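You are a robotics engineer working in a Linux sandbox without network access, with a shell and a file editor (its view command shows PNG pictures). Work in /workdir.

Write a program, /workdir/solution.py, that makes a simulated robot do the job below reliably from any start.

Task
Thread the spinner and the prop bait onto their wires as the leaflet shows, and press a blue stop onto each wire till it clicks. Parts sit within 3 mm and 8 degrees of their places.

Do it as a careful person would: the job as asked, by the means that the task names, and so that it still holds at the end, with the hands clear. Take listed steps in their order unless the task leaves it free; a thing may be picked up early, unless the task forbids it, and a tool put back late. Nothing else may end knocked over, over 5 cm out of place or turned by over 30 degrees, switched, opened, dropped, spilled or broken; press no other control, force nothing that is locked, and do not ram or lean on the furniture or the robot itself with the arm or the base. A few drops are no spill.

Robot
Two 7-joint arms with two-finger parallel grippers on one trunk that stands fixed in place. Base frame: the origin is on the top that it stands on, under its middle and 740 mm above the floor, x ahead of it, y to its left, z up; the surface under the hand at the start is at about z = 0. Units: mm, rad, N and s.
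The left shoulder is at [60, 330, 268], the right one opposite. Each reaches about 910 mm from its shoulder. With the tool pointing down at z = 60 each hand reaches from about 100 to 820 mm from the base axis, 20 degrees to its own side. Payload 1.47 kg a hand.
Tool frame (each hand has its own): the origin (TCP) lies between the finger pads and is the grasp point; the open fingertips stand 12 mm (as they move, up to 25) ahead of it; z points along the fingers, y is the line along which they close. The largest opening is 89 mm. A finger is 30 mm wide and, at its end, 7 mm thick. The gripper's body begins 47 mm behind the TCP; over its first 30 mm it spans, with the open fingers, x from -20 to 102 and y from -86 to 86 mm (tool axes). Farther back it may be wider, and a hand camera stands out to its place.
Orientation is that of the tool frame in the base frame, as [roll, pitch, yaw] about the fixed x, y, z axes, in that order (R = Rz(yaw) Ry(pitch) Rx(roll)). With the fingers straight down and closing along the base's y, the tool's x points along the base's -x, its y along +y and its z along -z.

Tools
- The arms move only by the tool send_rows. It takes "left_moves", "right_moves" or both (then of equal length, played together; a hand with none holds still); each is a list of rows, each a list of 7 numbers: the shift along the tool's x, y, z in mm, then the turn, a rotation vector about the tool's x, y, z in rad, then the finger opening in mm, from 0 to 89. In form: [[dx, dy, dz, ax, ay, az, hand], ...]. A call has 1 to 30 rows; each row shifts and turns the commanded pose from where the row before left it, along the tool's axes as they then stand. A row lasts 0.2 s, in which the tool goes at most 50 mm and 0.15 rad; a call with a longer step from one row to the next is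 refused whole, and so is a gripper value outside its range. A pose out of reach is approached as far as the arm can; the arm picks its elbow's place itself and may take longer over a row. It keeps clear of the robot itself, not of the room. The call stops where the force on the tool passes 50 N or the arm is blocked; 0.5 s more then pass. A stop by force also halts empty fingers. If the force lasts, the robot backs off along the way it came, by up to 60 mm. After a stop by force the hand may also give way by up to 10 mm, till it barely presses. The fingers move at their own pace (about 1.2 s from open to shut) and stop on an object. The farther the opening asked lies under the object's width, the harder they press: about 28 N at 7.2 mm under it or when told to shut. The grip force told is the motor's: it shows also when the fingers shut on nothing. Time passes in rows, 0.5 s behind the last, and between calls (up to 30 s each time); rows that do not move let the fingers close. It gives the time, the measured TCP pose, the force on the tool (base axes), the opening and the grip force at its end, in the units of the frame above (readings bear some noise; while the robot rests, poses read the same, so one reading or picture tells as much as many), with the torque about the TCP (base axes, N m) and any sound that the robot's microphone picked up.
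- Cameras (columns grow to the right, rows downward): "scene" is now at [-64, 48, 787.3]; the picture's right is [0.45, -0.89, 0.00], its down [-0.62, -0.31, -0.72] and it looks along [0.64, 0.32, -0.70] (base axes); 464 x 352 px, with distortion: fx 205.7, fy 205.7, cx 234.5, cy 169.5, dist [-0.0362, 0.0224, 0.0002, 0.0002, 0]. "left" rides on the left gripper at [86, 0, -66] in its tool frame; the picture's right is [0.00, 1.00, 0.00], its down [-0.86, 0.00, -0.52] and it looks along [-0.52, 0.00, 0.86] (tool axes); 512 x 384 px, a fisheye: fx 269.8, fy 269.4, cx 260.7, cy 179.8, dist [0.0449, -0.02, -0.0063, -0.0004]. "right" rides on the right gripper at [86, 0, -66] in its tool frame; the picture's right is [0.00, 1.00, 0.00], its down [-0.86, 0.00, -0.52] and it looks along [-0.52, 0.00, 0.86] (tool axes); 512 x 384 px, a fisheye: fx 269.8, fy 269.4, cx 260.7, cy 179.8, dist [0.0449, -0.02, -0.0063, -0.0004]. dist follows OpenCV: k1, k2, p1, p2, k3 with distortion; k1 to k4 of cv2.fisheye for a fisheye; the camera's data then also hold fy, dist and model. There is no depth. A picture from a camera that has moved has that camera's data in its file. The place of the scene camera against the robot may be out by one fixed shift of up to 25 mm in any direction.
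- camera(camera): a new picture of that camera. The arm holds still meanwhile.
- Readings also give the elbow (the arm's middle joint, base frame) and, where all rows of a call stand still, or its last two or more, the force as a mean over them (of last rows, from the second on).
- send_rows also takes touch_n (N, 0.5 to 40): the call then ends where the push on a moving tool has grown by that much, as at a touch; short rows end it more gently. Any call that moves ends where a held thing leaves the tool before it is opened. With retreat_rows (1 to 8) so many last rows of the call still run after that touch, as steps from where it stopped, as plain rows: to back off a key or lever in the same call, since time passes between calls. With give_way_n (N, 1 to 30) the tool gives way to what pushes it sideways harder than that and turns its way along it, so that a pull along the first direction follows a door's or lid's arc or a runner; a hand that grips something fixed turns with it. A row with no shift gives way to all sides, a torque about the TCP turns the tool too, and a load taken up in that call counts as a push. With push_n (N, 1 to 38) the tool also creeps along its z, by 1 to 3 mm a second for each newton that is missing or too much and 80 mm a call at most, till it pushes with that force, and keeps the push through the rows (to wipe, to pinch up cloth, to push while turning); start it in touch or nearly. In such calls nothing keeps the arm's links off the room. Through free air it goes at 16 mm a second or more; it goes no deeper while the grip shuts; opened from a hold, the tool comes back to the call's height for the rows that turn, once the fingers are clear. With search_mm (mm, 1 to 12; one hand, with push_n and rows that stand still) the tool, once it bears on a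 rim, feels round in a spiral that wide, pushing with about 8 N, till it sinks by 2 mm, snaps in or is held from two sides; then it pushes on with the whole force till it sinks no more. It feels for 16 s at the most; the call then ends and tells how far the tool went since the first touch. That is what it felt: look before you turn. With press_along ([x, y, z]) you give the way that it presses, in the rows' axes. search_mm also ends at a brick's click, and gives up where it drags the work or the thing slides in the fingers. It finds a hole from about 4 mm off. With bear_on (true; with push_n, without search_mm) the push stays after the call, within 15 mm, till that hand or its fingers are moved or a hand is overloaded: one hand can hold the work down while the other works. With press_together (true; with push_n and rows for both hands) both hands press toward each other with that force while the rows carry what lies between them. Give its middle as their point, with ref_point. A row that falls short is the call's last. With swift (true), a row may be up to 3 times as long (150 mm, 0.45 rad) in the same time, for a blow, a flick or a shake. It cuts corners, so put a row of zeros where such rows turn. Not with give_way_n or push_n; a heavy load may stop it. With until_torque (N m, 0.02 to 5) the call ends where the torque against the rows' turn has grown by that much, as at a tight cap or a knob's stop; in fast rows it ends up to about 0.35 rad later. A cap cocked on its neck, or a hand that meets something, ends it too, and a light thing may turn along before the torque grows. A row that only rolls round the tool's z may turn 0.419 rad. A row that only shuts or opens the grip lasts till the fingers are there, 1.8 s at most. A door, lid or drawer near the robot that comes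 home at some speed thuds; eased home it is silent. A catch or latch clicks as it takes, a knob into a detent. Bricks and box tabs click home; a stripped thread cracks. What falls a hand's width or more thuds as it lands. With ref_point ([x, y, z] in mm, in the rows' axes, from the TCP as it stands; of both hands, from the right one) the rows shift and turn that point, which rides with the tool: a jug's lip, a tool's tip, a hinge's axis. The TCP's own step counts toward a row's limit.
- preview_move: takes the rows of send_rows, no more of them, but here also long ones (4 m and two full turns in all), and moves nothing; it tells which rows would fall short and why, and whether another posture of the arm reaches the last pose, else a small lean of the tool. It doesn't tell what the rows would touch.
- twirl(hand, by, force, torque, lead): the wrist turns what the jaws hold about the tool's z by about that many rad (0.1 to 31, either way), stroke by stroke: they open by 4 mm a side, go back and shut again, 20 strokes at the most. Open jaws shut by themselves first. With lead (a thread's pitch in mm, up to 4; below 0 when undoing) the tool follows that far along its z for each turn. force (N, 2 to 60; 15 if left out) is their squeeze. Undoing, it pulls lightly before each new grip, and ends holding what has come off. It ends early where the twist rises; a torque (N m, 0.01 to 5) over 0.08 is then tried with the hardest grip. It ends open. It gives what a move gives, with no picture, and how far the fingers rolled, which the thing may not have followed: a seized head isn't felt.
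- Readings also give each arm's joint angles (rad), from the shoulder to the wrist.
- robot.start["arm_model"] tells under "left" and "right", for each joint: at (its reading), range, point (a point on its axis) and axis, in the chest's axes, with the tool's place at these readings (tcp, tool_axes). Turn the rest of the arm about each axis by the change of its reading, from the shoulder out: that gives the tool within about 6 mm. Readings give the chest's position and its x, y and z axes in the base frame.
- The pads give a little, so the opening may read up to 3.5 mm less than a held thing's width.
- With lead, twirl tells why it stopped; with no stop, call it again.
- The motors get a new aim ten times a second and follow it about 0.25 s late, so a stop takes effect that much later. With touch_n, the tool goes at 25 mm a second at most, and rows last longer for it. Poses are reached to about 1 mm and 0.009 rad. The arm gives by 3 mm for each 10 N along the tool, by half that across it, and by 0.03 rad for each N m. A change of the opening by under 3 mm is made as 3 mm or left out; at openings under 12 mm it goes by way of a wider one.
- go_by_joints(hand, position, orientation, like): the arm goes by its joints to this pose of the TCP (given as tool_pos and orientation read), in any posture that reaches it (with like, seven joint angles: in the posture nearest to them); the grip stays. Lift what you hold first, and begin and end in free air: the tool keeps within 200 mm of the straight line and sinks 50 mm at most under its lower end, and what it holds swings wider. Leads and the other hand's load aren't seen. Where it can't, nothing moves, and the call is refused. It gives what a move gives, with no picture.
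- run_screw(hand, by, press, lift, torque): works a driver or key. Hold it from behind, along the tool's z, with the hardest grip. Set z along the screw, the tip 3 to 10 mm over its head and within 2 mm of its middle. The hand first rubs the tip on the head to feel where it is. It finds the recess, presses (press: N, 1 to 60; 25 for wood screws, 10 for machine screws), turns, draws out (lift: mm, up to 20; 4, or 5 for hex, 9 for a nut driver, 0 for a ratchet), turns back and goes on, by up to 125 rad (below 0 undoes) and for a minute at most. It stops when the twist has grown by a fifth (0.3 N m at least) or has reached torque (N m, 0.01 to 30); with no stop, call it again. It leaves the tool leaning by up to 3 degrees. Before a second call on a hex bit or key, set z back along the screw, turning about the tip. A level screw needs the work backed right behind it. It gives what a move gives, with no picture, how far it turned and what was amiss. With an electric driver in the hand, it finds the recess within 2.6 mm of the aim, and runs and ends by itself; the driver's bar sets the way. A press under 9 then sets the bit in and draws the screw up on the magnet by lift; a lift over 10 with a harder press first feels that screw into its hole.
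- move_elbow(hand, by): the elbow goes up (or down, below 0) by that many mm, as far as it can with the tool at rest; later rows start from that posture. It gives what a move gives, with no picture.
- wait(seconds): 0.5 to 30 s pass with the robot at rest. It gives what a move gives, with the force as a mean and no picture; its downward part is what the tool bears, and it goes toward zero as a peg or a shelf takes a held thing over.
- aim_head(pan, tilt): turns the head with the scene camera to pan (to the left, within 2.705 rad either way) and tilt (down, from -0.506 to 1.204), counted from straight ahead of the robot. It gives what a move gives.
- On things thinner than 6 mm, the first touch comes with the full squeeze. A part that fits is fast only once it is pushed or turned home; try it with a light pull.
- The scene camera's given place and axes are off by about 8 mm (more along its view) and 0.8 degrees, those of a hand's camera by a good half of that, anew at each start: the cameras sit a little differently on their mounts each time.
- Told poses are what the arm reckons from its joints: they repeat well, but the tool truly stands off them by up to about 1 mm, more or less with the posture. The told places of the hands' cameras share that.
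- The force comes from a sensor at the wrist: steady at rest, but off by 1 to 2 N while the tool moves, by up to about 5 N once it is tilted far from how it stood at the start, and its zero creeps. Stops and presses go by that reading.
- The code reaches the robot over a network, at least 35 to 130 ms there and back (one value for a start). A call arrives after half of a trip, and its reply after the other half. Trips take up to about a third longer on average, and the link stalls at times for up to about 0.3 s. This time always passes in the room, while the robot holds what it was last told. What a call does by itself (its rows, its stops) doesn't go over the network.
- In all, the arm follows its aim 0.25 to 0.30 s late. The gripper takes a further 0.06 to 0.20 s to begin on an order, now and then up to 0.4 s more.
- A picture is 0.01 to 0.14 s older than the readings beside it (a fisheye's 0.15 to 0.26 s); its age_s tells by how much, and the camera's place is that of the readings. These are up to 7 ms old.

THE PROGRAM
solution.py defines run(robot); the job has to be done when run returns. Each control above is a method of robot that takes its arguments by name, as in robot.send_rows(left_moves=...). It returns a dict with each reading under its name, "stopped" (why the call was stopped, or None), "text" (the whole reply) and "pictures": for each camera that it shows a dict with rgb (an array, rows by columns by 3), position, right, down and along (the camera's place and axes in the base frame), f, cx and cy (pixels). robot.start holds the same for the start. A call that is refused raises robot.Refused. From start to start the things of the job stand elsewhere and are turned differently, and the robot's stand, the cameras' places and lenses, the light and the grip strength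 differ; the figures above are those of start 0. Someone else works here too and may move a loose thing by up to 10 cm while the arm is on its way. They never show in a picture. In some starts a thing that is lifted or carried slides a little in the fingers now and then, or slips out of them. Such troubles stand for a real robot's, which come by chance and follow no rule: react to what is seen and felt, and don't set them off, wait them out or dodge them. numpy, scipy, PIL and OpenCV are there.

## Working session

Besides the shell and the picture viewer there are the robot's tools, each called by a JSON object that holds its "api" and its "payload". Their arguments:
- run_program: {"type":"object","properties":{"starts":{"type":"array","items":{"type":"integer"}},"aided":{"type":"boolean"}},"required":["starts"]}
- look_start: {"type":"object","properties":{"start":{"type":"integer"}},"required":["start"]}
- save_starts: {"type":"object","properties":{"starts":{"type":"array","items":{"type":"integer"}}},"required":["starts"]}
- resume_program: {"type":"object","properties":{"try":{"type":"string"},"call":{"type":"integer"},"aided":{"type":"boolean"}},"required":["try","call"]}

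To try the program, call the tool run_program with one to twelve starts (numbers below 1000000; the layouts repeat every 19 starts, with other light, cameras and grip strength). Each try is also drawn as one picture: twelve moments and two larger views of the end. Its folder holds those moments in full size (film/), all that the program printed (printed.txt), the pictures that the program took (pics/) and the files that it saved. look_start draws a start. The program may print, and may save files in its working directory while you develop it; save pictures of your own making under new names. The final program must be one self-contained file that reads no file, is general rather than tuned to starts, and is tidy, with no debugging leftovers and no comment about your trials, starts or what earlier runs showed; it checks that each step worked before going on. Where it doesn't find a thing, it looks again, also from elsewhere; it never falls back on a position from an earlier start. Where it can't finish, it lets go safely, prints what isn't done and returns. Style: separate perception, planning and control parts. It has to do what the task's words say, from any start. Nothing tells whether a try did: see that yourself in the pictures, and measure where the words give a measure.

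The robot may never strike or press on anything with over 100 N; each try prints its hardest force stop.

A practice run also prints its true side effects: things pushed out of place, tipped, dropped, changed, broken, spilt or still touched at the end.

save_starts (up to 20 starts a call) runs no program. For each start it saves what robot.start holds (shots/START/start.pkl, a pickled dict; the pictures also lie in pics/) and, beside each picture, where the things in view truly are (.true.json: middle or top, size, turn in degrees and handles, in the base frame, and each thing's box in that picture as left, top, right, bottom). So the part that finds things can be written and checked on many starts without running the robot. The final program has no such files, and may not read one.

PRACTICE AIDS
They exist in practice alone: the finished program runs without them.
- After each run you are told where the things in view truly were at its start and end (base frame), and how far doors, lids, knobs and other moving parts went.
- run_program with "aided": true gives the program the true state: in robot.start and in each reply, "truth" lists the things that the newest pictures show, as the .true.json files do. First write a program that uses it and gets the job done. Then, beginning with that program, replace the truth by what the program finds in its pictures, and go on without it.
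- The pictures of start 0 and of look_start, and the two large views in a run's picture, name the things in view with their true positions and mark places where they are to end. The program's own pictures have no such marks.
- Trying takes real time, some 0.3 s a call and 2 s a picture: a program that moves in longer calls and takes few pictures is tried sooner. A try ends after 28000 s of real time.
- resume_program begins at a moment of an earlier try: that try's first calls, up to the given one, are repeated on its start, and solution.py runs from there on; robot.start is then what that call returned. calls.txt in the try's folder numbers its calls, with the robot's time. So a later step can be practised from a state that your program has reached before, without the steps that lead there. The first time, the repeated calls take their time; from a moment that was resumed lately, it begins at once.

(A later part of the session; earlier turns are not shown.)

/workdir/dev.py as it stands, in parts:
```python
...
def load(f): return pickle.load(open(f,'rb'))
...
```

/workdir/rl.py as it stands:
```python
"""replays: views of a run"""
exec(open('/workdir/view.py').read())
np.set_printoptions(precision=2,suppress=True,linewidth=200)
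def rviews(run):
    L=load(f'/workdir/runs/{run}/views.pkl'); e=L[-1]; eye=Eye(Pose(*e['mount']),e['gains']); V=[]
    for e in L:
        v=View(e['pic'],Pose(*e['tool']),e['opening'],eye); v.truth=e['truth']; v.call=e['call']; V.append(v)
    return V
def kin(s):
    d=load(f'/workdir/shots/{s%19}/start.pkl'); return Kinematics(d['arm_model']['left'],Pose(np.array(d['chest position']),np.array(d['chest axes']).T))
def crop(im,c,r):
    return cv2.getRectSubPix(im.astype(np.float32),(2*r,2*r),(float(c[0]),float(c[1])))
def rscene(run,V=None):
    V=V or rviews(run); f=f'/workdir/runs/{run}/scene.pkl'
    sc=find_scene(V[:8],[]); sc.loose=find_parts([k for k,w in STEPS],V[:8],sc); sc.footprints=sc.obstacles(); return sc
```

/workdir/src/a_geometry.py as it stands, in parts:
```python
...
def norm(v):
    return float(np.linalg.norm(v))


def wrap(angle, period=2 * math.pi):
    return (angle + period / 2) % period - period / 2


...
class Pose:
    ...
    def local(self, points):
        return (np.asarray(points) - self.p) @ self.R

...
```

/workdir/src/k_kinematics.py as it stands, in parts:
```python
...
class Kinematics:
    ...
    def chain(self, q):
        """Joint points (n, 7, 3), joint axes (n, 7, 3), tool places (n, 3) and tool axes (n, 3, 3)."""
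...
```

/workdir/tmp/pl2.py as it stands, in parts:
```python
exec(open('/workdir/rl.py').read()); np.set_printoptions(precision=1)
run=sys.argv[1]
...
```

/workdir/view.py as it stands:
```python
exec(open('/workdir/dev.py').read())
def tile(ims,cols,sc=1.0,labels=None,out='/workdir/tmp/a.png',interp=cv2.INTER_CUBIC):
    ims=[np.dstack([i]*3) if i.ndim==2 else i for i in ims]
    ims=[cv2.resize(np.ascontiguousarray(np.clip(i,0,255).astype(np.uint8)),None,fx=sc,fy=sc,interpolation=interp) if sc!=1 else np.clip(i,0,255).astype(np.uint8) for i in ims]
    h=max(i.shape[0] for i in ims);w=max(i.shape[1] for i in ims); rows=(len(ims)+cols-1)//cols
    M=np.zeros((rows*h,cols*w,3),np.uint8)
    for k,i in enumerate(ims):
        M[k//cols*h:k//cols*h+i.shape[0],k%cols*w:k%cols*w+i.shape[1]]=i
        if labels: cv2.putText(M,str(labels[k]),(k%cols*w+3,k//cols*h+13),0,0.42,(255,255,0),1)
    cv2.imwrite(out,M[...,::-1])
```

```bash
cd /workdir; cat > tmp/calls.py <<'EOF'
import pickle,sys,numpy as np
np.set_printoptions(precision=1,suppress=True,linewidth=200)
C=pickle.load(open(f'/workdir/runs/{sys.argv[1]}/calls.pkl','rb'))
for i in range(int(sys.argv[2])-1,int(sys.argv[3])):
    n,k,r=C[i]
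    a={x:y for x,y in k.items() if x not in('left_moves','hand','camera','orientation')}
    if 'like' in a: a={x:np.array(y) for x,y in a.items()}
    m=k.get('left_moves')
    print(i+1,n,(len(m),np.array(m)[:,:3].sum(0),round(m[-1][6],1)) if m else '',a or '','t',r['time'],np.array(r['left_tool_pos']),np.array(r['left_joint angles']),'op',r['left_opening'],r['left_grip_force'],(r.get('stopped') or '')[:60], r.get('heard') or '')
    if len(sys.argv)>4: print('   ',r['text'][:int(sys.argv[4])].replace('\n',' | '))
EOF
python tmp/calls.py 021_start0 738 757; grep -E "^\[(73[89]|74[0-9]|75[0-9])\]" runs/021_start0/dbg.txt | cut -c1-200
```

```text
738 send_rows (3, array([-0. ,  0. ,  1.5]), 0.0)  t 1158.8 [679.2 334.1 192.9] [-0.1  0.5  0.2  1.4 -0.1  1.2  0.1] op 0.0 22.2  snap
739 send_rows (7, array([ -0.4,   1.2, -38.6]), 0.0)  t 1160.8 [677.9 332.3 222. ] [-0.1  0.5  0.2  1.3 -0.1  1.3  0.1] op 0.0 22.6  
740 send_rows (2, array([  0. ,   0. , -47.8]), 0.0)  t 1163.1 [677.5 332.4 269.1] [-0.1  0.5  0.2  1.2 -0.1  1.4  0.1] op 0.0 22.6  
741 go_by_joints  {'position': array([703.6, 410.5, 424.8]), 'like': array([-0.2,  0.2,  0.2,  1.5, -0.6,  1. , -0.5])} t 1164.8 [703.8 410.5 424.6] [-0.2  0.2  0.2  1.5 -0.6  1.  -0.5] op 0.0 22.8  
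742 go_by_joints  {'position': array([670.3, 356.5, 570. ]), 'like': array([-0.3, -0.1,  0.3,  1.8, -1.2,  0.5, -1.1])} t 1166.3 [670.2 355.9 570.3] [-0.3 -0.1  0.3  1.8 -1.2  0.5 -1.1] op 0.0 22.4  
743 go_by_joints  {'position': array([584.1, 233.7, 569.1]), 'like': array([-0.4, -0.5,  0.4,  2.1, -1.7,  0.1, -1.7])} t 1167.8 [583.8 233.4 568.8] [-0.4 -0.5  0.4  2.1 -1.7  0.1 -1.7] op 0.0 23.1  
744 go_by_joints  {'position': array([467.7, 202.5, 416.1]), 'like': array([-0.5, -0.8,  0.5,  2.4, -2.3, -0.3, -2.3])} t 1169.3 [467.6 202.8 415.6] [-0.5 -0.8  0.5  2.4 -2.3 -0.3 -2.2] op 0.0 22.8  
745 go_by_joints  {'position': array([305.6, 323.1, 270. ]), 'like': array([-0.6, -1.1,  0.6,  2.7, -2.8, -0.8, -2.9])} t 1170.8 [305.2 323.1 269.6] [-0.5 -1.1  0.6  2.7 -2.9 -0.8 -2.8] op 0.0 22.8  
746 send_rows (1, array([0., 0., 0.]), 26.1)  t 1172.3 [305.4 322.4 270.4] [-0.5 -1.1  0.6  2.6 -2.9 -0.8 -2.8] op 26.1 0.1  
747 send_rows (9, array([-175. ,    0. ,   92.6]), 26.1)  t 1173.5 [285.7 312.5 192.9] [-0.4 -1.2  0.8  2.9 -2.7 -0.7 -2.7] op 26.1 0.0  
[738] heard snap
[738] short 9.3 0.01
[738] press [ 1.   0.4 -0.3] [-4.1  1.2 12. ]
[739] ===== stop prop bait 1160.8
[739] grasp [312.  326.7   7. ] az 29 lean 46 Lt 46 pad [-11.3   0.   21.1] z 7  op 26.1 [-0.6 -1.1  0.6  2.7 -2.8 -0.8 -2.9]
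[747] short 117.7 0.0
[748] view 125
[749] short 118.1 0.0
[750] view 126
[750] posture drift [0.02, -0.1, -0.44, -0.2, -0.45, -0.32, 0.05] [40.]
[750] again stop [311.7 326.8   2.7] [ 0. -0.  1.] 1.03 [0.89] 2
[750] settled stop above -4.3
[751] short 118.2 0.0
[751] MISSED 26.1
[752] short 118.3 0.0
[753] short 118.1 0.0
[753] grasp [311.7 326.8   7. ] az -46 lean 46 Lt 46 pad [-11.3   0.   21.1] z 7  op 26.1 [-0.8 -0.4 -0.1  2.6 -2.3 -1.2  1. ]
[754] short 118.5 0.0Traceback (most recent call last):
  File "/workdir/tmp/calls.py", line 9, in <module>
    print(i+1,n,(len(m),np.array(m)[:,:3].sum(0),round(m[-1][6],1)) if m else '',a or '','t',r['time'],np.array(r['left_tool_pos']),np.array(r['left_joint angles']),'op',r['left_opening'],r['left_grip_force'],(r.get('stopped') or '')[:60], r.get('heard') or '')
                                                                                             ~^^^^^^^^
KeyError: 'time'
```

```bash
cd /workdir; sed -i "s/r\['time'\],np.array(r\['left_tool_pos'\])/r.get('time'),np.array(r.get('left_tool_pos',0))/; s/np.array(r\['left_joint angles'\]),'op',r\['left_opening'\],r\['left_grip_force'\]/np.array(r.get('left_joint angles',0)),'op',r.get('left_opening'),r.get('left_grip_force')/" tmp/calls.py; python tmp/calls.py 021_start0 747 747 1500; python tmp/calls.py 021_start0 749 752 700 | cut -c1-900;  python tmp/calls.py 021_start1 531 536;  python tmp/calls.py 021_start1 815 820; python tmp/calls.py 021_start4 304 310; python tmp/calls.py 021_start6 312 316
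```

```text
747 send_rows (9, array([-175. ,    0. ,   92.6]), 26.1)  t 1173.5 [285.7 312.5 192.9] [-0.4 -1.2  0.8  2.9 -2.7 -0.7 -2.7] op 26.1 0.0  
    time: 1173.5 | left_tool_pos: [285.7, 312.5, 192.9] | left_orientation: [-3.14, -0.805, 0.511] | left_force: [-0.4, 0.4, 0.1] | left_moment: [-0.08, 0.0, -0.01] | left_opening: 26.1 | left_grip_force: 0.0 | left_joint angles: [-0.442, -1.216, 0.764, 2.859, -2.74, -0.663, -2.705] | left_elbow: [-161.0, 185.2, 405.0] | left hand out of reach, approached as far as the arm can: row 3 (row 3: the arm would meet the robot's body; short by 5.0 mm and 0.0 rad) | right_tool_pos: [329.2, -199.8, 349.9] | right_orientation: [3.142, 0.0, -3.141] | right_force: [-0.3, -0.1, 0.4] | right_moment: [0.0, -0.04, 0.0] | right_opening: 88.7 | right_grip_force: 0.0 | right_joint angles: [0.63, -0.611, -0.124, 2.232, -0.072, 1.517, -2.609] | right_elbow: [-37.1, -408.9, 538.1] | left joints allow a turn about the tool's z of: [0.698, 0.0] | chest position: [0.1, -0.1, 267.8] | chest axes: [[1.0, 0.0, 0.0], [0.0, 1.0, 0.0], [0.0, 0.0, 1.0]] | head pan, tilt: [0.464, 0.773]
749 send_rows (4, array([27.4,  0. , 50. ]), 26.1)  t 1175.1 [333.9 339.6 178.2] [-0.6 -1.   0.8  2.8 -2.8 -0.4 -2.8] op 26.1 0.1  
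    time: 1175.1 | left_tool_pos: [333.9, 339.6, 178.2] | left_orientation: [-3.141, -0.803, 0.511] | left_force: [-0.3, 0.6, 0.3] | left_mean force: [0.45, 0.87, 0.09] | left_moment: [-0.09, 0.03, -0.03] | left_opening: 26.1 | left_grip_force: 0.1 | left_joint angles: [-0.588, -0.96, 0.764, 2.826, -2.765, -0.419, -2.779] | left_elbow: [-101.9, 178.9, 467.0] | right_tool_pos: [329.3, -199.8, 349.9] | right_orientation: [3.142, 0.0, -3.141] | right_force: [-0.5, -0.1, 0.4] | right_mean force: [-0.33, 0.0, 0.27] | right_moment: [0.0, -0.07, 0.0] | right_opening: 88.7 | right_grip_force: 0.0 | right_joint angles: [0.63, -0.611, -0.124, 2.232, -0.072, 1.517, -2.609] | right_elbow: [-37.1, -408.9, 538.1] | left joints allow a turn about 
750 camera   t None 0 0 op None None  
    taken
751 send_rows (4, array([-7.7, -0.2,  7.1]), 26.1)  t 1178.3 [333.5 339.2 167.9] [-0.6 -0.9  0.8  2.8 -2.7 -0.4 -2.8] op 26.1 0.0  
    time: 1178.3 | left_tool_pos: [333.5, 339.2, 167.9] | left_orientation: [-3.141, -0.803, 0.511] | left_force: [0.0, 0.5, 0.2] | left_mean force: [-0.11, 0.59, 0.16] | left_moment: [-0.08, 0.02, -0.01] | left_opening: 26.1 | left_grip_force: 0.0 | left_joint angles: [-0.59, -0.949, 0.796, 2.845, -2.747, -0.386, -2.77] | left_elbow: [-99.1, 178.1, 468.8] | right_tool_pos: [329.3, -199.8, 349.9] | right_orientation: [3.142, 0.0, -3.141] | right_force: [-0.3, -0.2, 0.2] | right_mean force: [-0.32, -0.01, 0.23] | right_moment: [0.02, -0.04, 0.0] | right_opening: 88.7 | right_grip_force: 0.0 | right_joint angles: [0.63, -0.611, -0.124, 2.232, -0.072, 1.517, -2.609] | right_elbow: [-37.1, -408.9, 538.1] | left joints allow a turn about
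752 send_rows (1, array([0., 0., 0.]), 26.1)  t 1179.2 [333.5 339.2 168. ] [-0.6 -0.9  0.8  2.8 -2.7 -0.4 -2.8] op 26.1 0.1  
    time: 1179.2 | left_tool_pos: [333.5, 339.2, 168.0] | left_orientation: [-3.141, -0.803, 0.511] | left_force: [0.0, 0.7, 0.3] | left_mean force: [-0.11, 0.62, 0.27] | left_moment: [-0.1, 0.04, -0.03] | left_opening: 26.1 | left_grip_force: 0.1 | left_joint angles: [-0.59, -0.949, 0.796, 2.845, -2.747, -0.386, -2.77] | left_elbow: [-99.1, 178.1, 468.8] | right_tool_pos: [329.3, -199.8, 349.9] | right_orientation: [3.142, 0.0, -3.141] | right_force: [-0.3, -0.1, 0.3] | right_mean force: [-0.33, -0.03, 0.22] | right_moment: [0.0, -0.04, 0.0] | right_opening: 88.7 | right_grip_force: 0.0 | right_joint angles: [0.63, -0.611, -0.124, 2.232, -0.072, 1.517, -2.609] | right_elbow: [-37.1, -408.9, 538.1] | left joints allow a turn about t
531 send_rows (3, array([-0.3, -0.5, -0.7]), 26.1)  t 847.8 [621.7 227.   53.9] [ 0.5  0.5 -0.3  2.1 -1.9  0.3  2.4] op 24.8 0.0  
532 send_rows (7, array([-17.6,  -0. ,  17. ]), 26.1) {'touch_n': 4} t 849.9 [621.8 226.6  30.3] [ 0.5  0.5 -0.3  2.1 -1.9  0.3  2.5] op 24.8 0.2  
533 send_rows (1, array([0., 0., 0.]), 0.0)  t 851.3 [621.7 226.7  30.2] [ 0.5  0.5 -0.3  2.1 -1.9  0.3  2.5] op 12.0 27.5  
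534 send_rows (7, array([ 26. ,   0.2, -24.4]), 0.0)  t 853.3 [621.7 227.5  65.5] [ 0.5  0.4 -0.3  2.1 -1.8  0.3  2.3] op 12.0 27.7  
535 camera   t None 0 0 op None None  
536 send_rows (7, array([ 147.6,    0. , -142.6]), 0.0)  t 856.1 [621.1 226.1 270.3] [ 0.5 -0.  -0.3  2.2 -1.   0.5  1.4] op 0.0 22.6 stopped in row 7 (left hand): the held thing left the tool;  thud
815 send_rows (7, array([-0.4,  0.1, 24.5]), 26.1) {'touch_n': 4} t 1262.0 [529.5 462.9  26.7] [ 0.7  0.7 -1.   2.1  0.8  0.8  2.6] op 26.0 0.1  
816 send_rows (1, array([0., 0., 0.]), 0.0)  t 1263.5 [529.1 462.9  26.6] [ 0.7  0.7 -1.   2.1  0.8  0.8  2.6] op 12.0 28.2  
817 send_rows (7, array([  0.7,   0. , -34.9]), 0.0)  t 1265.5 [529.3 462.8  61.7] [ 0.8  0.6 -1.1  2.1  0.8  0.9  2.6] op 12.0 28.1  
818 camera   t None 0 0 op None None  
819 send_rows (7, array([   2.9,    0. , -208.2]), 0.0)  t 1268.4 [528.7 463.2 269.4] [ 1.1  0.4 -1.6  1.9  0.4  1.3  2.8] op 12.0 28.3  
820 go_by_joints  {'position': array([536.4, 462.1, 270. ]), 'like': array([ 0.8,  0.4, -1.4,  1.8,  0.6,  1.4,  2.2])} t 1270.4 [536.9 461.7 269.6] [ 0.8  0.3 -1.4  1.8  0.6  1.4  2.2] op 0.0 22.5 stopped (left hand): the held thing left the tool; the comma thud
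304 send_rows (3, array([ 0. ,  0.5, -0.9]), 28.2)  t 487.1 [325.1 305.9  52.6] [-0.8  0.6 -0.2  2.8 -1.7 -1.1 -0.4] op 28.1 0.1  
305 send_rows (7, array([-20.8,   0. ,  13. ]), 28.2) {'touch_n': 4} t 489.1 [325.1 305.8  28.4] [-0.8  0.8 -0.2  2.8 -1.6 -1.1 -0.5] op 28.1 0.1  
306 send_rows (1, array([0., 0., 0.]), 0.0)  t 490.5 [325.1 305.9  28.3] [-0.8  0.8 -0.2  2.8 -1.6 -1.1 -0.5] op 14.4 25.0  
307 send_rows (7, array([ 30. ,  -0.3, -18.5]), 0.0)  t 492.5 [325.9 306.2  63.7] [-0.8  0.6 -0.2  2.9 -1.7 -1.1 -0.4] op 14.4 25.0  
308 camera   t None 0 0 op None None  
309 send_rows (7, array([ 175. ,   -0. , -109.3]), 0.0)  t 495.3 [325.8 305.3 270.4] [-0.6 -0.3 -0.2  2.7 -2.1 -1.2  0.8] op 14.4 25.0  
310 go_by_joints  {'position': array([538.4, 420.7, 270. ]), 'like': array([-0.4,  0.1, -0.3,  2.2, -1.7, -0.9,  1. ])} t 497.2 [539.2 420.5 270.1] [-0.4  0.1 -0.3  2.2 -1.7 -0.9  1. ] op 0.0 19.3 stopped (left hand): the held thing left the tool; the comma thud
312 send_rows (7, array([-2.9,  6.9, 26. ]), 38.2) {'touch_n': 4} t 506.9 [548.9 263.4  33.7] [ 0.3  0.5 -0.   2.  -0.3  0.8  1. ] op 38.1 0.0  
313 send_rows (1, array([0., 0., 0.]), 0.0)  t 508.2 [549.  263.4  33.9] [ 0.3  0.5 -0.   2.  -0.3  0.8  1. ] op 25.5 26.2  
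314 send_rows (7, array([  4. , -10.4, -37.2]), 0.0)  t 510.2 [547.8 263.7  72.9] [ 0.3  0.4 -0.   2.  -0.3  0.9  1. ] op 25.5 26.0  
315 camera   t None 0 0 op None None  
316 send_rows (7, array([  21.9,  -50.7, -189.4]), 0.0)  t 512.8 [548.2 263.6 227.8] [ 0.3  0.2 -0.   1.9 -0.3  1.2  0.9] op 0.0 21.4 stopped in row 6 (left hand): the held thing left the tool;  thud
```

```bash
cd /workdir; awk '/===== stop prop bait/{f=1} f' runs/021_start1/dbg.txt | grep -vE "view|support|holder \[" | cut -c1-150 | head -90
```

```text
[608] ===== stop prop bait 955.9
[608] no grasp [645.6 211.3   5.9] [ 0.7 -0.7 -0. ]
[620] again stop [645.4 211.2   6.6] [-0.7  0.7 -0. ] 1.04 [0.89] 2
[620] settled stop above 0.8
[620] grasp [645.4 211.2   5.8] az 138 lean 0 Lt 90 pad [-4.   0.  20.8] z 7  op 26.1 [ 0.2  0.4  0.1  1.4 -0.   1.4  2.6]
[633] posture drift [0.03, 0.0, -0.04, -0.0, 0.03, 0.01, -0.02] [40.]
[633] again stop [645.2 211.1   6.8] [-0.7  0.7  0. ] 1.05 [0.93] 4
[633] settled stop above 1.0
[638] closed 11.5 [ 0.2 -0.2  0.4]
[640] in hand -1.0 score 77 next 26
[640] thread plan -39 15 169.0 [-0.6  0.3 -0.1  2.1  1.8  1.5 -2.4]
[653] in hand 0.2 score 186 next 76
[653] holder None None
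[672] thread plan -24 30 169.0 [ 0.1  0.1 -0.7  2.4  2.1  1.3 -2.5]
[684] in hand -2.6 score 130 next 88
[684] holder None None
[704] thread plan -24 30 169.0 [ 0.1  0.1 -0.7  2.4  2.1  1.3 -2.5]
[716] in hand -0.2 score 114 next 86
[716] holder None None
[736] thread plan -24 30 169.0 [ 0.1  0.1 -0.7  2.4  2.1  1.3 -2.5]
[748] in hand -0.2 score 107 next 96
[748] holder None None
[771] set down [540.5 468.    7.7] [-1.  -0.3  0. ]
[773] no grasp [540.5 468.    7.7] [-1.  -0.3  0. ]
[799] again stop [539.1 466.4   6.3] [-1.  -0.3  0. ] 1.02 [0.83] 5
[799] settled stop above 0.4
[799] grasp [539.1 466.4   5.9] az -163 lean 1 Lt 90 pad [-10.8   0.   20.7] z 7  op 26.1 [ 1.1  0.4 -1.5  1.8  0.4  1.3  2.9]
[811] posture drift [0.06, 0.06, -0.07, -0.01, 0.07, 0.04, -0.05] [40.]
[811] again stop [539.1 466.4   6.3] [-1.  -0.3  0. ] 1.03 [0.91] 7
[811] settled stop above 0.4
[816] closed 12.0 [ 0.1 -0.5 -0.2]
[818] in hand -0.6 score 94 next 59
[818] thread plan -23 30 169.0 [ 0.1  0.1 -0.7  2.4  2.1  1.3 -2.5]
[820] heard thud
[820] SLIPPED 0.0 [536.9 461.7 269.6] stopped (left hand): the held thing left the tool; the commanded pose is now the measured one
[849] settled stop above 0.8
[849] look for stop [(array([679.4, 383.8,  21. ]), array([-0.,  0.,  1.]))]
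[849] no grasp [679.4 383.8  21. ] [-0.  0.  1.]
[872] again stop [680.  384.7  20.2] [-1.   0.2 -0. ] 1.05 [0.9] 3
[872] settled stop above 0.3
[872] no grasp [680.  384.7  19.8] [-1.   0.2 -0. ]
[873] real time 1656
```

```bash
cd /workdir; awk '/===== stop prop bait/{f=1} f' runs/021_start12/dbg.txt | grep -vE "view|support|holder \[|feel|stopped at|settled|drift|in hand" | cut -c1-150 | head -70
```

```text
[703] ===== stop prop bait 1042.8
[703] no grasp [327.1 220.4   5.8] [ 0. -1.  0.]
[742] again stop [326.6 220.6   6.7] [-0.1  1.   0.1] 1.01 [0.85] 6
[742] grasp [326.6 220.6   6.2] az -87 lean 12 Lt 75 pad [-11.9   0.   21.8] z 7 SHIFT op 26.1 [-0.1 -0.8  0.3  2.5  0.4  1.3 -1.5]
[751] again stop [326.5 219.9   6.8] [ 0. -1. -0.] 1.04 [0.92] 8
[755] closed 11.6 [-0.1  0.2 -0.1]
[757] thread plan 30 -105 169.0 [-0.1 -0.2  0.8  2.8 -1.9  1.4  2.7]
[769] holder None None
[782] heard thud
[782] SLIPPED 0.0 [500.7 342.4 271.8] stopped (left hand): the held thing left the tool; the commanded pose is now the measured one
[802] look for stop [(array([459.7, 351.7,   7. ]), array([-0., -0.,  1.]))]
[802] grasp [459.7 351.7   7. ] az 18 lean 46 Lt 46 pad [-11.3   0.   21.1] z 7  op 26.1 [ 0.2 -0.7 -0.2  2.8 -1.   0.4  1.1]
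[810] again stop [459.2 352.2   8.6] [ 0.  0. -1.] 1.06 [0.92] 2
[810] no grasp [459.2 352.2   7. ] [ 0.  0. -1.]
[844] again stop [459.6 352.3   7.8] [ 0.  0. -1.] 1.0 [0.87] 7
[844] grasp [459.6 352.3   7. ] az -29 lean 60 Lt 120 pad [-11.1   0.   21. ] z 7 SHIFT op 26.1 [-0.1 -0.7 -0.2  2.8  1.3  0.6 -1.8]
[855] again stop [459.6 352.3   7.8] [ 0.  0. -1.] 1.01 [0.89] 9
[855] grasp [459.6 352.3   7. ] az -24 lean 60 Lt 120 pad [-11.1   0.   21. ] z 7 SHIFT op 26.1 [ 0.  -0.8 -0.2  2.9  1.3  0.4 -1.7]
[862] again stop [459.6 352.3   7.7] [ 0. -0. -1.] 1.02 [0.91] 11
[862] grasp [459.6 352.3   7. ] az -18 lean 60 Lt 120 pad [-11.1   0.   21. ] z 7 SHIFT op 26.1 [-1.1 -1.1  0.7  2.9  1.8  1.2 -1.7]
[870] again stop [459.6 352.3   7.7] [ 0. -0. -1.] 1.02 [0.93] 13
[870] grasp [459.6 352.3   7. ] az -20 lean 60 Lt 120 pad [-11.1   0.   21. ] z 7 SHIFT op 26.1 [ 0.2 -0.8 -0.3  2.9  1.3  0.2 -1.7]
[877] again stop [459.5 352.3   7.7] [ 0. -0. -1.] 1.03 [0.91] 15
[877] no grasp [459.5 352.3   7. ] [ 0. -0. -1.]
[908] again stop [459.8 352.3   7.7] [ 0. -0. -1.] 1.01 [0.9] 5
[908] grasp [459.8 352.3   7. ] az -26 lean 60 Lt 120 pad [-11.1   0.   21. ] z 7 SHIFT op 26.1 [-0.  -0.7 -0.2  2.9  1.3  0.5 -1.8]
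[920] again stop [459.7 352.3   7.7] [ 0. -0. -1.] 1.02 [0.9] 7
[925] closed 11.6 [-0.1  0.3  0.9]
[933] set down [513.6 543.    7.7] [-0.7 -0.5 -0.4]
[935] no grasp [513.6 543.    7.7] [-0.7 -0.5 -0.4]
[975] again stop [517.  544.4   6.7] [-0.8 -0.5 -0. ] 1.02 [0.88] 6
[975] grasp [517.  544.4   5.8] az -147 lean 0 Lt 90 pad [-10.9   0.   20.8] z 7  op 26.1 [ 0.9  0.6 -1.6  1.8  0.6  1.4  2.9]
[985] again stop [517.1 544.3   6.7] [-0.8 -0.6 -0. ] 0.72 [0.0] 8
[985] again stop [517.2 544.3   6.6] [-0.8 -0.6 -0.1] 0.72 [0.0] 8
[985] look for stop [(array([492.8, 484.6,   6.5]), array([-0.5, -0.9, -0.2]))]
[985] no grasp [492.8 484.6   6.5] [-0.5 -0.9 -0.2]
[1023] again stop [489.9 483.2   6.7] [-0.7 -0.8 -0. ] 1.02 [0.86] 6
[1023] grasp [489.9 483.2   5.9] az -131 lean -2 Lt 90 pad [-10.9   0.   21.4] z 7  op 26.1 [-0.4 -0.1  0.   2.1 -0.   1.2 -2.6]
[1034] again stop [490.  483.3   6.7] [-0.7 -0.7 -0. ] 1.02 [0.88] 8
[1039] closed 11.6 [ 0.1 -0.2  0.3]
[1041] thread plan -45 -180 169.0 [-0.4  0.1 -0.2  2.4  1.7  1.5 -2.5]
[1049] holder None None
[1068] thread plan 30 -105 169.0 [ 1.1 -0.2 -0.6  2.7 -2.1  1.3  2.5]
[1076] holder None None
[1091] thread plan 30 -105 169.0 [ 0.2 -0.2  0.2  2.7 -2.1  1.2  2.6]
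[1100] holder None None
[1115] thread plan 30 -105 169.0 [ 0.2 -0.2  0.2  2.7 -2.1  1.2  2.6]
[1124] holder None None
[1144] set down [540.6 468.6   6.1] [ 0.9  0.3 -0. ]
[1146] no grasp [540.6 468.6   6.1] [ 0.9  0.3 -0. ]
[1171] again stop [541.3 468.8   6.7] [ 0.9  0.3 -0. ] 1.04 [0.89] 5
[1171] grasp [541.3 468.8   6. ] az 18 lean -2 Lt 90 pad [-10.9   0.   21.5] z 7  op 26.1 [-0.2  0.2 -0.1  1.7  0.   1.3  0. ]
[1178] again stop [541.  468.9   6.9] [ 1.   0.3 -0. ] 1.04 [0.89] 7
[1183] closed 11.6 [ 0.6 -0.2 -0.6]
[1185] thread plan -45 -180 169.0 [-0.4  0.1 -0.2  2.4  1.7  1.5 -2.5]
[1194] holder None None
[1213] thread plan 30 -105 169.0 [ 1.1 -0.2 -0.6  2.7 -2.1  1.3  2.5]
[1221] holder None None
[1236] thread plan 30 -105 169.0 [ 0.2 -0.2  0.2  2.7 -2.1  1.2  2.6]
[1245] holder None None
[1260] thread plan 30 -105 169.0 [ 0.2 -0.2  0.2  2.7 -2.1  1.2  2.6]
[1269] holder None None
[1289] set down [540.8 468.6   6.4] [ 1.   0.3 -0. ]
[1291] no grasp [540.8 468.6   6.4] [ 1.   0.3 -0. ]
[1316] again stop [541.6 468.6   6.5] [ 1.   0.3 -0. ] 1.04 [0.89] 5
[1316] grasp [541.6 468.6   5.9] az 18 lean -1 Lt 90 pad [-10.9   0.   21.1] z 7  op 26.1 [-0.3  0.1 -0.   1.8  0.   1.3  0. ]
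[1323] again stop [541.2 468.6   6.8] [ 1.   0.3 -0. ] 1.03 [0.9] 7
[1326] closed 11.6 [-0.4 -0.1  0.7]
[1328] thread plan -45 -180 169.0 [-0.4  0.1 -0.2  2.4  1.7  1.5 -2.5]
[1337] holder None None
```

```bash
cd /workdir; ls runs/021_start7 runs/021_start7/film; cat > tmp/body.py <<'EOF'
exec(open('/workdir/rl.py').read()); np.set_printoptions(precision=1)
rows=[]
for run in sorted(glob.glob('runs/021_*'))+sorted(glob.glob('runs/018_*')):
    s=int(run.split('start')[1]); K=kin(s)
    for i,(n,k,r) in enumerate(load(run+'/calls.pkl')):
        if 'left_joint angles' in r:
            q=np.array(r['left_joint angles']); P,A,p,R=K.chain(q)
            t=r['text']; bad='out of reach' in t
            if bad and 'meet' in t: print(run,i+1,q,'elbow',P[0,3],'wrist',P[0,5],'tcp',p[0],t[t.index('out of reach'):][:150].split('\n')[0])
            rows.append((P[0,5,0],P[0,5,1],P[0,5,2],norm(P[0,5]-K.shoulder),q[1],q[3],bad))
rows=np.array(rows); o=np.argsort(rows[:,3]); print(rows[o][:60:3])
EOF
python tmp/body.py
```

```text
runs/021_start7:
calls.pkl
calls.txt
dbg.txt
film
film.png
pics
printed.txt
solution.py
views.pkl

runs/021_start7/film:
00_0s.png
01_8s.png
02_21s.png
03_28s.png
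04_59s.png
05_65s.png
06_78s.png
07_85s.png
08_102s.png
09_108s.png
10_121s.png
11_121s.png
runs/021_start0 747 [-0.4 -1.2  0.8  2.9 -2.7 -0.7 -2.7] elbow [-160.8  185.3  405.2] wrist [188.6 220.3 413.5] tcp [286.3 312.1 192.8] out of reach, approached as far as the arm can: row 3 (row 3: the arm would meet the robot's body; short by 5.0 mm and 0.0 rad)
runs/021_start12 189 [-0.5 -1.2  0.9  2.9 -2.6 -0.6 -2.8] elbow [-148.   174.2  413. ] wrist [200.4 214.6 397.4] tcp [302.5 298.6 175.6] out of reach, approached as far as the arm can: row 4 (row 4: the arm would meet the robot's body; short by 7.0 mm and 0.0 rad)Traceback (most recent call last):
  File "/workdir/tmp/body.py", line 5, in <module>
    for i,(n,k,r) in enumerate(load(run+'/calls.pkl')):
                               ~~~~^^^^^^^^^^^^^^^^^^
  File "<string>", line 5, in load
FileNotFoundError: [Errno 2] No such file or directory: 'runs/018_start0/calls.pkl'
```

View /workdir/runs/021_start7/film.png

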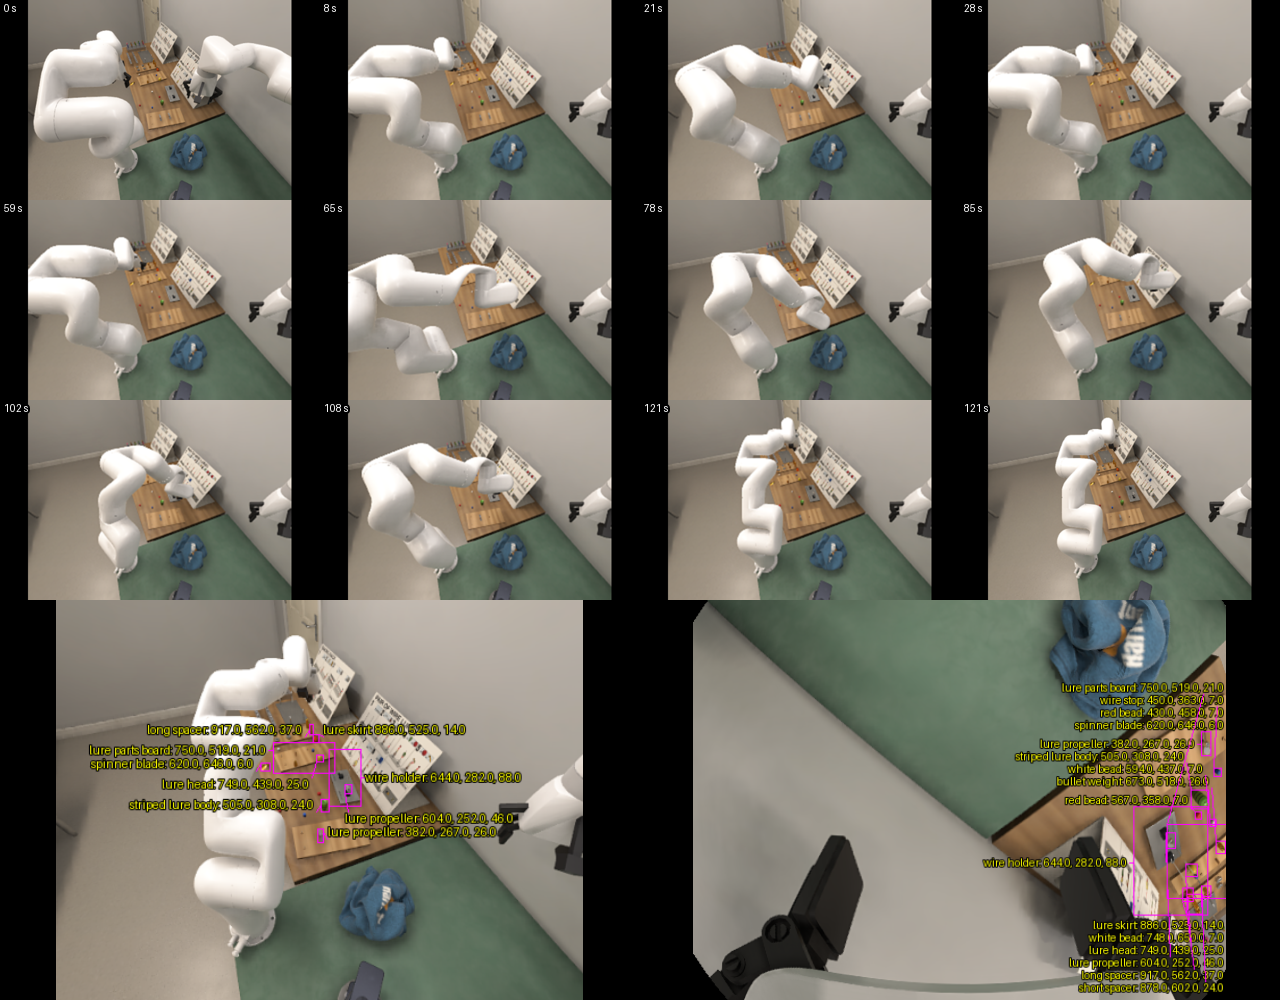

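```bash
cd /workdir; cat > tmp/body.py <<'EOF'
exec(open('/workdir/rl.py').read()); np.set_printoptions(precision=1)
import re,collections
rows=[]; why=collections.Counter()
for run in sorted(glob.glob('runs/021_*')):
    s=int(run.split('start')[1]); K=kin(s)
    for i,(n,k,r) in enumerate(load(run+'/calls.pkl')):
        if 'left_joint angles' in r:
            q=np.array(r['left_joint angles']); P,A,p,R=K.chain(q)
            t=r['text']; bad='out of reach' in t
            if bad: why[re.sub(r'[0-9.]+','#',t[t.index('out of reach'):].split('\n')[0])[:170]]+=1
            rows.append((*P[0,3],*P[0,5],norm(P[0,5]-K.shoulder),norm((P[0,3]-[-100,0,0])[:2]),q[1],q[3],bad))
rows=np.array(rows); 
for c in (6,7):
    o=np.argsort(rows[:,c]); u=rows[o]; _,ix=np.unique(np.round(u[:,c]/4),return_index=True); print(u[ix[:9]])
for w,c in why.items(): print(c,w)
EOF
python tmp/body.py; python tmp/calls.py 021_start1 64 71 | cut -c1-200; python tmp/calls.py 021_start12 853 864 | cut -c1-200
```

```text
[[-31.  328.8 551.6 207.7 262.5 302.7 165.9 336.   -0.5   3.1   0. ]
 [170.8 317.  544.2 218.5 312.1 196.3 174.8 416.9   0.2   3.    0. ]
 [-56.6 256.1 531.9 217.1 370.3 343.8 179.  259.7  -0.7   3.    0. ]
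 [156.8 386.5 543.8 205.4 417.8 197.5 184.  464.1   0.2   3.    0. ]
 [ 52.3 360.4 564.2 223.  420.  263.2 186.1 391.2  -0.2   3.    0. ]
 [156.9 427.8 532.  157.3 469.7 183.3 190.3 499.    0.3   3.    0. ]
 [ 60.7 359.3 564.4 227.6 431.1 264.  195.6 393.6  -0.1   3.    0. ]
 [-21.2 403.8 544.9 202.7 217.  349.3 199.2 411.5  -0.6   2.9   0. ]
 [  8.9 282.9 557.2 256.4 341.6 315.1 202.2 303.2  -0.4   2.9   0. ]]
[[ -28.9  112.6  450.9  225.2  349.7  400.7  212.5  133.2   -1.     2.9    0. ]
 [ -29.9  123.7  462.7  257.7  322.1  427.1  253.9  142.2   -1.     2.8    0. ]
 [-112.1  168.3  449.2  228.4  241.2  494.7  295.8  168.7   -1.1    2.6    0. ]
 [ -81.7  171.7  476.5  248.8  246.9  384.7  236.8  172.7   -0.9    2.8    0. ]
 [ -99.1  178.2  468.4  235.2  252.   389.9  227.1  178.2   -0.9    2.8    0. ]
 [-134.9  179.4  434.9  206.4  238.   493.6  284.2  182.8   -1.1    2.6    0. ]
 [ -87.2  187.6  483.7  232.6  261.5  608.6  388.   188.    -0.9    2.3    0. ]
 [ -48.   185.4  504.8  288.5  283.   528.   349.1  192.6   -0.8    2.4    0. ]
 [-160.8  185.3  405.2  188.6  220.3  413.5  223.   195.    -1.2    2.9    1. ]]
2 out of reach, approached as far as the arm can: row # (row #: the arm would meet the robot's body; short by # mm and # rad)
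4 out of reach, approached as far as the arm can: row # (row #: joint # at its end (# is at the shoulder); short by # mm and # rad)
64 send_rows (28, array([-61.7,  -0.3,  89. ]), 0.0) {'touch_n': 6, 'give_way_n': 1} t 120.3 [647.6 378.8  84.7] [-0.5  0.4  0.5  2.2  0.5 -0.1 -0.8] op 10.3 28.1  
65 send_rows (1, array([0., 0., 0.]), 24.5)  t 121.5 [647.6 378.8  84.6] [-0.5  0.4  0.5  2.2  0.5 -0.1 -0.8] op 24.8 0.0  
66 send_rows (10, array([  78.6,    0.4, -113.5]), 24.5)  t 124.2 [650.4 380.5 223.2] [-0.4  0.1  0.3  2.2  0.4  0.3 -0.6] op 24.8 0.0  
67 send_rows (6, array([-83.2,  50.3, -57. ]), 24.5)  t 126.0 [543.1 346.2 225. ] [-0.4 -0.2  0.3  2.5  0.6  0.3 -0.7] op 24.8 0.1  
68 camera   t None 0 0 op None None  
69 send_rows (6, array([  24.9, -100. ,   16.8]), 24.5)  t 128.0 [588.5 440.5 222.9] [-0.4 -0.   0.2  2.3  0.6  0.4 -0.9] op 24.8 0.0  
70 camera   t None 0 0 op None None  
71 send_rows (2, array([ 26.4,   0. , -39.2]), 24.5)  t 131.6 [588.8 440.7 270.9] [-0.4 -0.1  0.2  2.2  0.5  0.5 -0.8] op 24.8 0.0  
853 camera   t None 0 0 op None None  
854 send_rows (4, array([14.5,  0. , 55.1]), 26.1)  t 1255.7 [448.9 358.   61.6] [-0.   0.1 -0.4  2.8  2.1  0.9 -2.8] op 26.0 0.1  
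855 camera   t None 0 0 op None None  
856 send_rows (7, array([ 180. ,    0. , -103.9]), 26.1)  t 1258.8 [449.2 358.8 269.7] [-0.1 -0.7 -0.2  2.8  1.3  0.6 -1.8] op 26.0 0.0  
857 go_by_joints  {'position': array([448.1, 357.4, 270. ]), 'like': array([ 0. , -0.8, -0.2,  2.9,  1.3,  0.4, -1.7])} t 1259.8 [448.6 357.5 269.7] [ 0.  -0.8 -0.2  2.9  1.3  0.4 -1.7] op 26.0 0.1  
858 send_rows (1, array([0., 0., 0.]), 26.1)  t 1260.6 [448.7 357.5 269.5] [ 0.  -0.8 -0.2  2.9  1.3  0.4 -1.7] op 26.0 0.0  
859 send_rows (9, array([-194.5,    0. ,   48.8]), 26.1)  t 1262.9 [397.8 379.8  76.5] [ 0.  -0.1 -0.6  3.   2.   0.8 -2.9] op 26.0 0.0  
860 camera   t None 0 0 op None None  
861 send_rows (4, array([14.5,  0. , 55.1]), 26.1)  t 1264.3 [448.7 357.3  61.6] [ 0.1  0.1 -0.5  2.8  2.2  0.9 -2.9] op 26.0 0.0  
862 camera   t None 0 0 op None None  
863 send_rows (7, array([ 180. ,    0. , -103.9]), 26.1)  t 1267.5 [448.8 357.6 269.6] [ 0.1 -0.8 -0.3  2.9  1.3  0.3 -1.7] op 26.0 0.0  
864 go_by_joints  {'position': array([448.2, 356.7, 270. ]), 'like': array([-0.5, -0.8,  0.2,  2.9,  1.7,  0.7, -1.9])} t 1269.0 [448.3 356.5 269.9] [-0.5 -0.8  0.2  2.9  1.7  0.7 -1.9] op 26.0 0.2  
```

```bash
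cd /workdir; sed -n '/===== propeller/,/===== skirt/p' runs/021_start1/dbg.txt | head -40 | grep -v view | cut -c1-150; cat > tmp/yaw.py <<'EOF'
exec(open('/workdir/rl.py').read()); np.set_printoptions(precision=1)
import re
NAME={'propeller':'lure propeller','spinner blade':'spinner blade','head':'lure head'}
for run in sys.argv[1:]:
    L=load(f'runs/{run}/views.pkl'); out=[]; last=None; step=None
    for l in open(f'runs/{run}/dbg.txt'):
        m=re.match(r'\[\d+\] view (\d+)',l)
        if m: last=int(m.group(1))
        m=re.match(r'\[\d+\] on wire (.*) (-?\d+)',l)
        if m and m.group(1) in NAME:
            T=[t for t in (L[last]['truth'] or []) if t['name']==NAME[m.group(1)] and t['middle'][2]>40]
            if T:
                t=max(T,key=lambda t:t['middle'][2]); per=360 if 'blade' in m.group(1) else 180
                out.append(f"{m.group(1)[:4]}@{last}:{wrap(float(m.group(2))-t['turn'],per):.0f}" if 'turn' in t else str(t))
    print(run,' '.join(out))
EOF
python tmp/yaw.py 021_start0 2>&1 | cut -c1-600
```

```text
[28] ===== propeller prop bait 34.4
[28] grasp [449.4 159.1  26.8] az -137 lean 27 Lt 34 pad [-12.1   0.   21.9] z 7  op 24.5 [ 0.2  0.1  0.1  1.8  0.3  1.6 -2.2]
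[36] posture drift [0.0, 0.0, -0.0, -0.0, 0.0, 0.0, -0.0] [40.]
[36] again propeller [450.6 159.2  25.1] [0. 0. 1.] 1.01 [0.87] 2
[36] settled propeller above -0.9
[36] grasp [450.6 159.2  26. ] az -139 lean 34 Lt 34 pad [-11.2   0.   21. ] z 7  op 24.5 [ 0.1  0.1  0.1  1.8  0.4  1.6 -2.3]
[43] posture drift [0.0, 0.0, -0.0, -0.0, -0.0, 0.0, -0.0] [40.]
[43] again propeller [450.4 159.1  25.5] [ 0. -0.  1.] 1.02 [0.88] 4
[43] settled propeller above -0.5
[46] closed 10.3 [ 0.  -0.2  0. ]
[48] in hand 0.2 score 152 next 91
[48] thread plan -9 135 51.83783783783784 [-0.5 -0.4  0.5  2.5  0.6  0.5 -0.7]
[56] in hand -0.2 score 355 next 216
[56] support 255
[56] holder [-0.1  0.2  0. ] -0.1
[59]   stopped at 172.3 [ 1.9  0.2 -0.7]
[60] enter True [  1.2  -0.6 -13.4] [1.  0.2 0.2]
[63]   feel 2.5
[64] seated 14.0 [ 0.8  0.  -0.1]
[66] short 3.3 0.02
[67] short 4.1 0.02
[69] short 4.1 0.02
[70] support 255
[70] holder [ 0.2 -0.1  0. ] 0.2
[70] on wire propeller 171
[70] askew -45.8
[70] ===== skirt spinner 128.0
[440] ===== propeller prop bait 706.5
[440] grasp [398.8 197.4  25.1] az -146 lean 19 Lt 46 pad [-11.4   0.   21.2] z 7  op 24.5 [ 0.4  0.1 -0.5  1.9 -2.5 -1.3  0.2]
Traceback (most recent call last):
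  File "/workdir/tmp/yaw.py", line 11, in <module>
    T=[t for t in (L[last]['truth'] or []) if t['name']==NAME[m.group(1)] and t['middle'][2]>40]
                                                                              ~^^^^^^^^^^
KeyError: 'middle'
```

```bash
cd /workdir; python - <<'EOF'
import pickle
L=pickle.load(open('runs/021_start0/views.pkl','rb')); print(str(L[20]['truth'])[:700])
EOF
```

```text
[{'name': 'wire holder', 'centre': [643.0, 297.0, 88.0], 'size': [180.0, 80.0, 176.0], 'yaw': -134.0, 'tilt': 0, 'foot_top_z': [0.0, 176.0]}, {'name': 'lure skirt', 'centre': [578.0, 341.0, 21.0], 'size': [26.0, 23.0, 42.0], 'yaw': -118.0, 'tilt': 0, 'foot_top_z': [0.0, 42.0]}, {'name': 'bullet weight', 'centre': [759.0, 444.0, 26.0], 'size': [16.0, 14.0, 27.0], 'yaw': -159.0, 'tilt': 0, 'foot_top_z': [12.0, 39.0]}, {'name': 'red bead', 'centre': [488.0, 302.0, 7.0], 'size': [15.0, 13.0, 14.0], 'yaw': -147.0, 'tilt': 0, 'foot_top_z': [0.0, 14.0]}, {'name': 'spinner blade', 'centre': [731.0, 573.0, 11.0], 'size': [40.0, 25.0, 30.0], 'yaw': -137.0, 'tilt': 39, 'foot_top_z': [-13.0, 36.0]}, {'n
```

```bash
cd /workdir; sed -i "s/'middle'/'centre'/g; s/'turn'/'yaw'/g" tmp/yaw.py; python tmp/yaw.py 021_start0 021_start1 021_start4 021_start6 021_start12 2>&1 | cut -c1-400; sed -n '/===== head/,/===== white/p' runs/021_start4/dbg.txt | grep -vE "view|support" | tail -22 | cut -c1-150; python tmp/calls.py 021_start4 571 579 | cut -c1-220
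```

```text
021_start0 prop@19:0 spin@75:0 spin@78:2 head@89:-1 head@92:3 head@95:-1 head@98:3 head@101:2 prop@115:0
021_start1 prop@19:0 spin@68:-2 head@75:-3 head@78:-2 prop@100:0
021_start4 prop@17:0 spin@91:-1 head@102:0 prop@132:1
021_start6 prop@17:0 spin@97:0 spin@100:-2 spin@103:0 spin@106:-1 head@113:1 prop@127:0
021_start12 prop@17:0 spin@68:0 spin@71:3 spin@74:1 head@81:-2 head@84:0 prop@116:0
[554] enter True [ -0.2  -0.1 -14.3] [-4.2  0.3  2.1]
[557]   feel 3.2
[559] seated 0.7 [-0.6  0.2  0.3]
[565] holder [-0.1 -0.   0. ] -0.0
[565] on wire head 44
[565] askew -13.1
[570] turning 44 57 0 [10.5 -0.  30.9]
[573] holder None None
[586] holder [-0.1 -0.1  0. ] 0.1
[586] askew -13.1
[589] turning 44 57 0 [10.5  0.  30.9]
[592] holder None None
[605] holder [-0.3  0.2  0. ] -0.0
[605] askew -13.1
[608] turning 44 57 0 [10.5  0.  30.9]
[611] holder None None
[624] holder [ 0.1 -0.5  0. ] -0.1
[624] askew -13.1
[627] turning 44 57 0 [10.5  0.  30.9]
[630] holder None None
[643] holder [0.1 0.4 0. ] 0.1
[643] ===== white bead spinner 975.6
571 send_rows (1, array([0., 0., 0.]), 41.2)  t 897.4 [611.4 320.9 270.7] [ 0.   0.3 -0.   1.6  0.   1.3  0.8] op 39.8 0.0  
572 send_rows (5, array([-40.,   0.,  49.]), 41.2)  t 899.0 [581.8 292.8 221.7] [ 0.1  0.2 -0.   1.8  0.   1.1  0.8] op 39.8 0.0  
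573 camera   t None 0 0 op None None  
574 send_rows (2, array([  0.,   0., -49.]), 0.0)  t 900.4 [582.3 293.4 269.6] [ 0.1  0.2 -0.   1.7  0.   1.3  0.8] op 0.0 11.3  
575 go_by_joints  {'position': array([572.9, 292. , 270. ]), 'like': array([ 0.1, -0.1, -0. ,  2.1, -0.1,  0.9,  0.5])} t 901.8 [572.9 292.3 269.9] [ 0.1 -0.1  0.   2.1 -0.1  0.9  0.5] op 0.0 17.8  
576 go_by_joints  {'position': array([563.4, 290.8, 270. ]), 'like': array([ 0.1, -0.2, -0. ,  2.4, -0.1,  0.5,  0.2])} t 903.0 [563.6 290.9 269.7] [ 0.1 -0.2 -0.   2.4 -0.1  0.5  0.2] op 0.0 17.0  
577 send_rows (3, array([-11.8,   0. ,  19.7]), 0.0)  t 904.2 [563.4 290.7 247. ] [ 0.1 -0.2 -0.   2.4 -0.1  0.4  0.2] op 0.0 17.6  
578 camera   t None 0 0 op None None  
579 send_rows (1, array([ 11.8,   0. , -19.7]), 0.0)  t 905.1 [562.9 290.9 270.2] [ 0.1 -0.2 -0.   2.4 -0.1  0.5  0.2] op 0.0 17.9  
```

```bash
cd /workdir; cat > tmp/slide.py <<'EOF'
exec(open('/workdir/rl.py').read()); np.set_printoptions(precision=1)
import re
for run in sys.argv[1:]:
    L=load(f'runs/{run}/views.pkl'); last=None; rows=[]
    for l in open(f'runs/{run}/dbg.txt'):
        m=re.match(r'\[\d+\] view (\d+)',l)
        if m: last=int(m.group(1))
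        if ' closed ' in l: rows.append([l.split()[0]])
        m=re.match(r'\[\d+\] in hand (\S+)',l)
        if m:
            tool=Pose(*L[last]['tool']); T=[(norm(tool.local(t['centre'])-[0,0,20]),t) for t in L[last]['truth'] or [] if 'centre' in t]
            if not T: continue
            d,t=min(T,key=lambda e:e[0]); rows[-1].append((t['name'],float(m.group(1)),tool.local(t['centre']),t.get('tilt'),tool.R[2]))
    for r in rows:
        if len(r)>1 and (max(abs(e[1]) for e in r[1:])>1.3 or max(norm(e[2]-r[1][2]) for e in r[1:])>2):
            print(run,r[0],r[1][0],' | '.join(f"{e[1]} {e[2]} t{e[3]}" for e in r[1:5]),'up',r[1][4])
EOF
python tmp/slide.py 021_start0 021_start1 021_start4 021_start6 021_start12
```

```text
021_start0 [126] white bead 1.4 [-10.1   0.4  22.6] t1 | -0.4 [-10.7   0.7  22.8] t1 up [ 0.7 -0.  -0.7]
021_start0 [275] red bead 2.6 [-10.6  -0.2  22.3] t2 | -0.8 [-10.2   0.5  22.2] t2 up [ 0.6 -0.  -0.8]
021_start1 [117] white bead -0.0 [-12.    0.8  22.1] t0 | 2.4 [-9.7 -0.1 24.1] t2 up [ 0.7  0.  -0.7]
021_start1 [638] wire stop -1.0 [-4.1 -0.  20.3] t90 | 0.2 [-4.   0.1 21.2] t0 | -2.6 [-6.   0.1 19.5] t11 | -0.2 [-5.4  0.4 19.5] t15 up [ 0. -0. -1.]
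021_start4 [220] red bead -4.6 [-13.4   0.3  17.7] t2 up [ 0.7 -0.  -0.7]
021_start4 [538] lure head 2.2 [-8.2 -1.  22.8] t1 | -0.2 [-8.2 -0.4 22.8] t1 up [ 0.8 -0.  -0.5]
021_start4 [656] white bead 0.2 [-10.9  -0.3  21.8] t0 | -7.0 [-15.1  -1.   16.2] t3 up [ 0.7  0.  -0.7]
021_start6 [206] white bead 0.2 [11.5 -1.  23.9] t92 | 0.6 [13.  -1.2 25.4] t176 up [-0.2  0.  -1. ]
021_start6 [673] white bead -0.2 [-10.8   0.4  22.2] t0 | 2.2 [-9.8 -1.  23.8] t1 up [ 0.7 -0.  -0.7]
021_start12 [212] striped lure body 1.8 [-13.5   0.2  23.8] t3 | -1.6 [-13.7   0.1  23.7] t2 up [ 0.7 -0.  -0.7]
021_start12 [283] red bead -0.4 [-11.5  -0.2  21.1] t0 | -5.8 [-15.7  -0.3  17.7] t2 up [ 0.7 -0.  -0.7]
021_start12 [418] lure head -1.4 [-5.3 -0.2 18.1] t0 | -0.2 [-5.5 -0.3 17.3] t0 up [ 0.2 -0.  -1. ]
```

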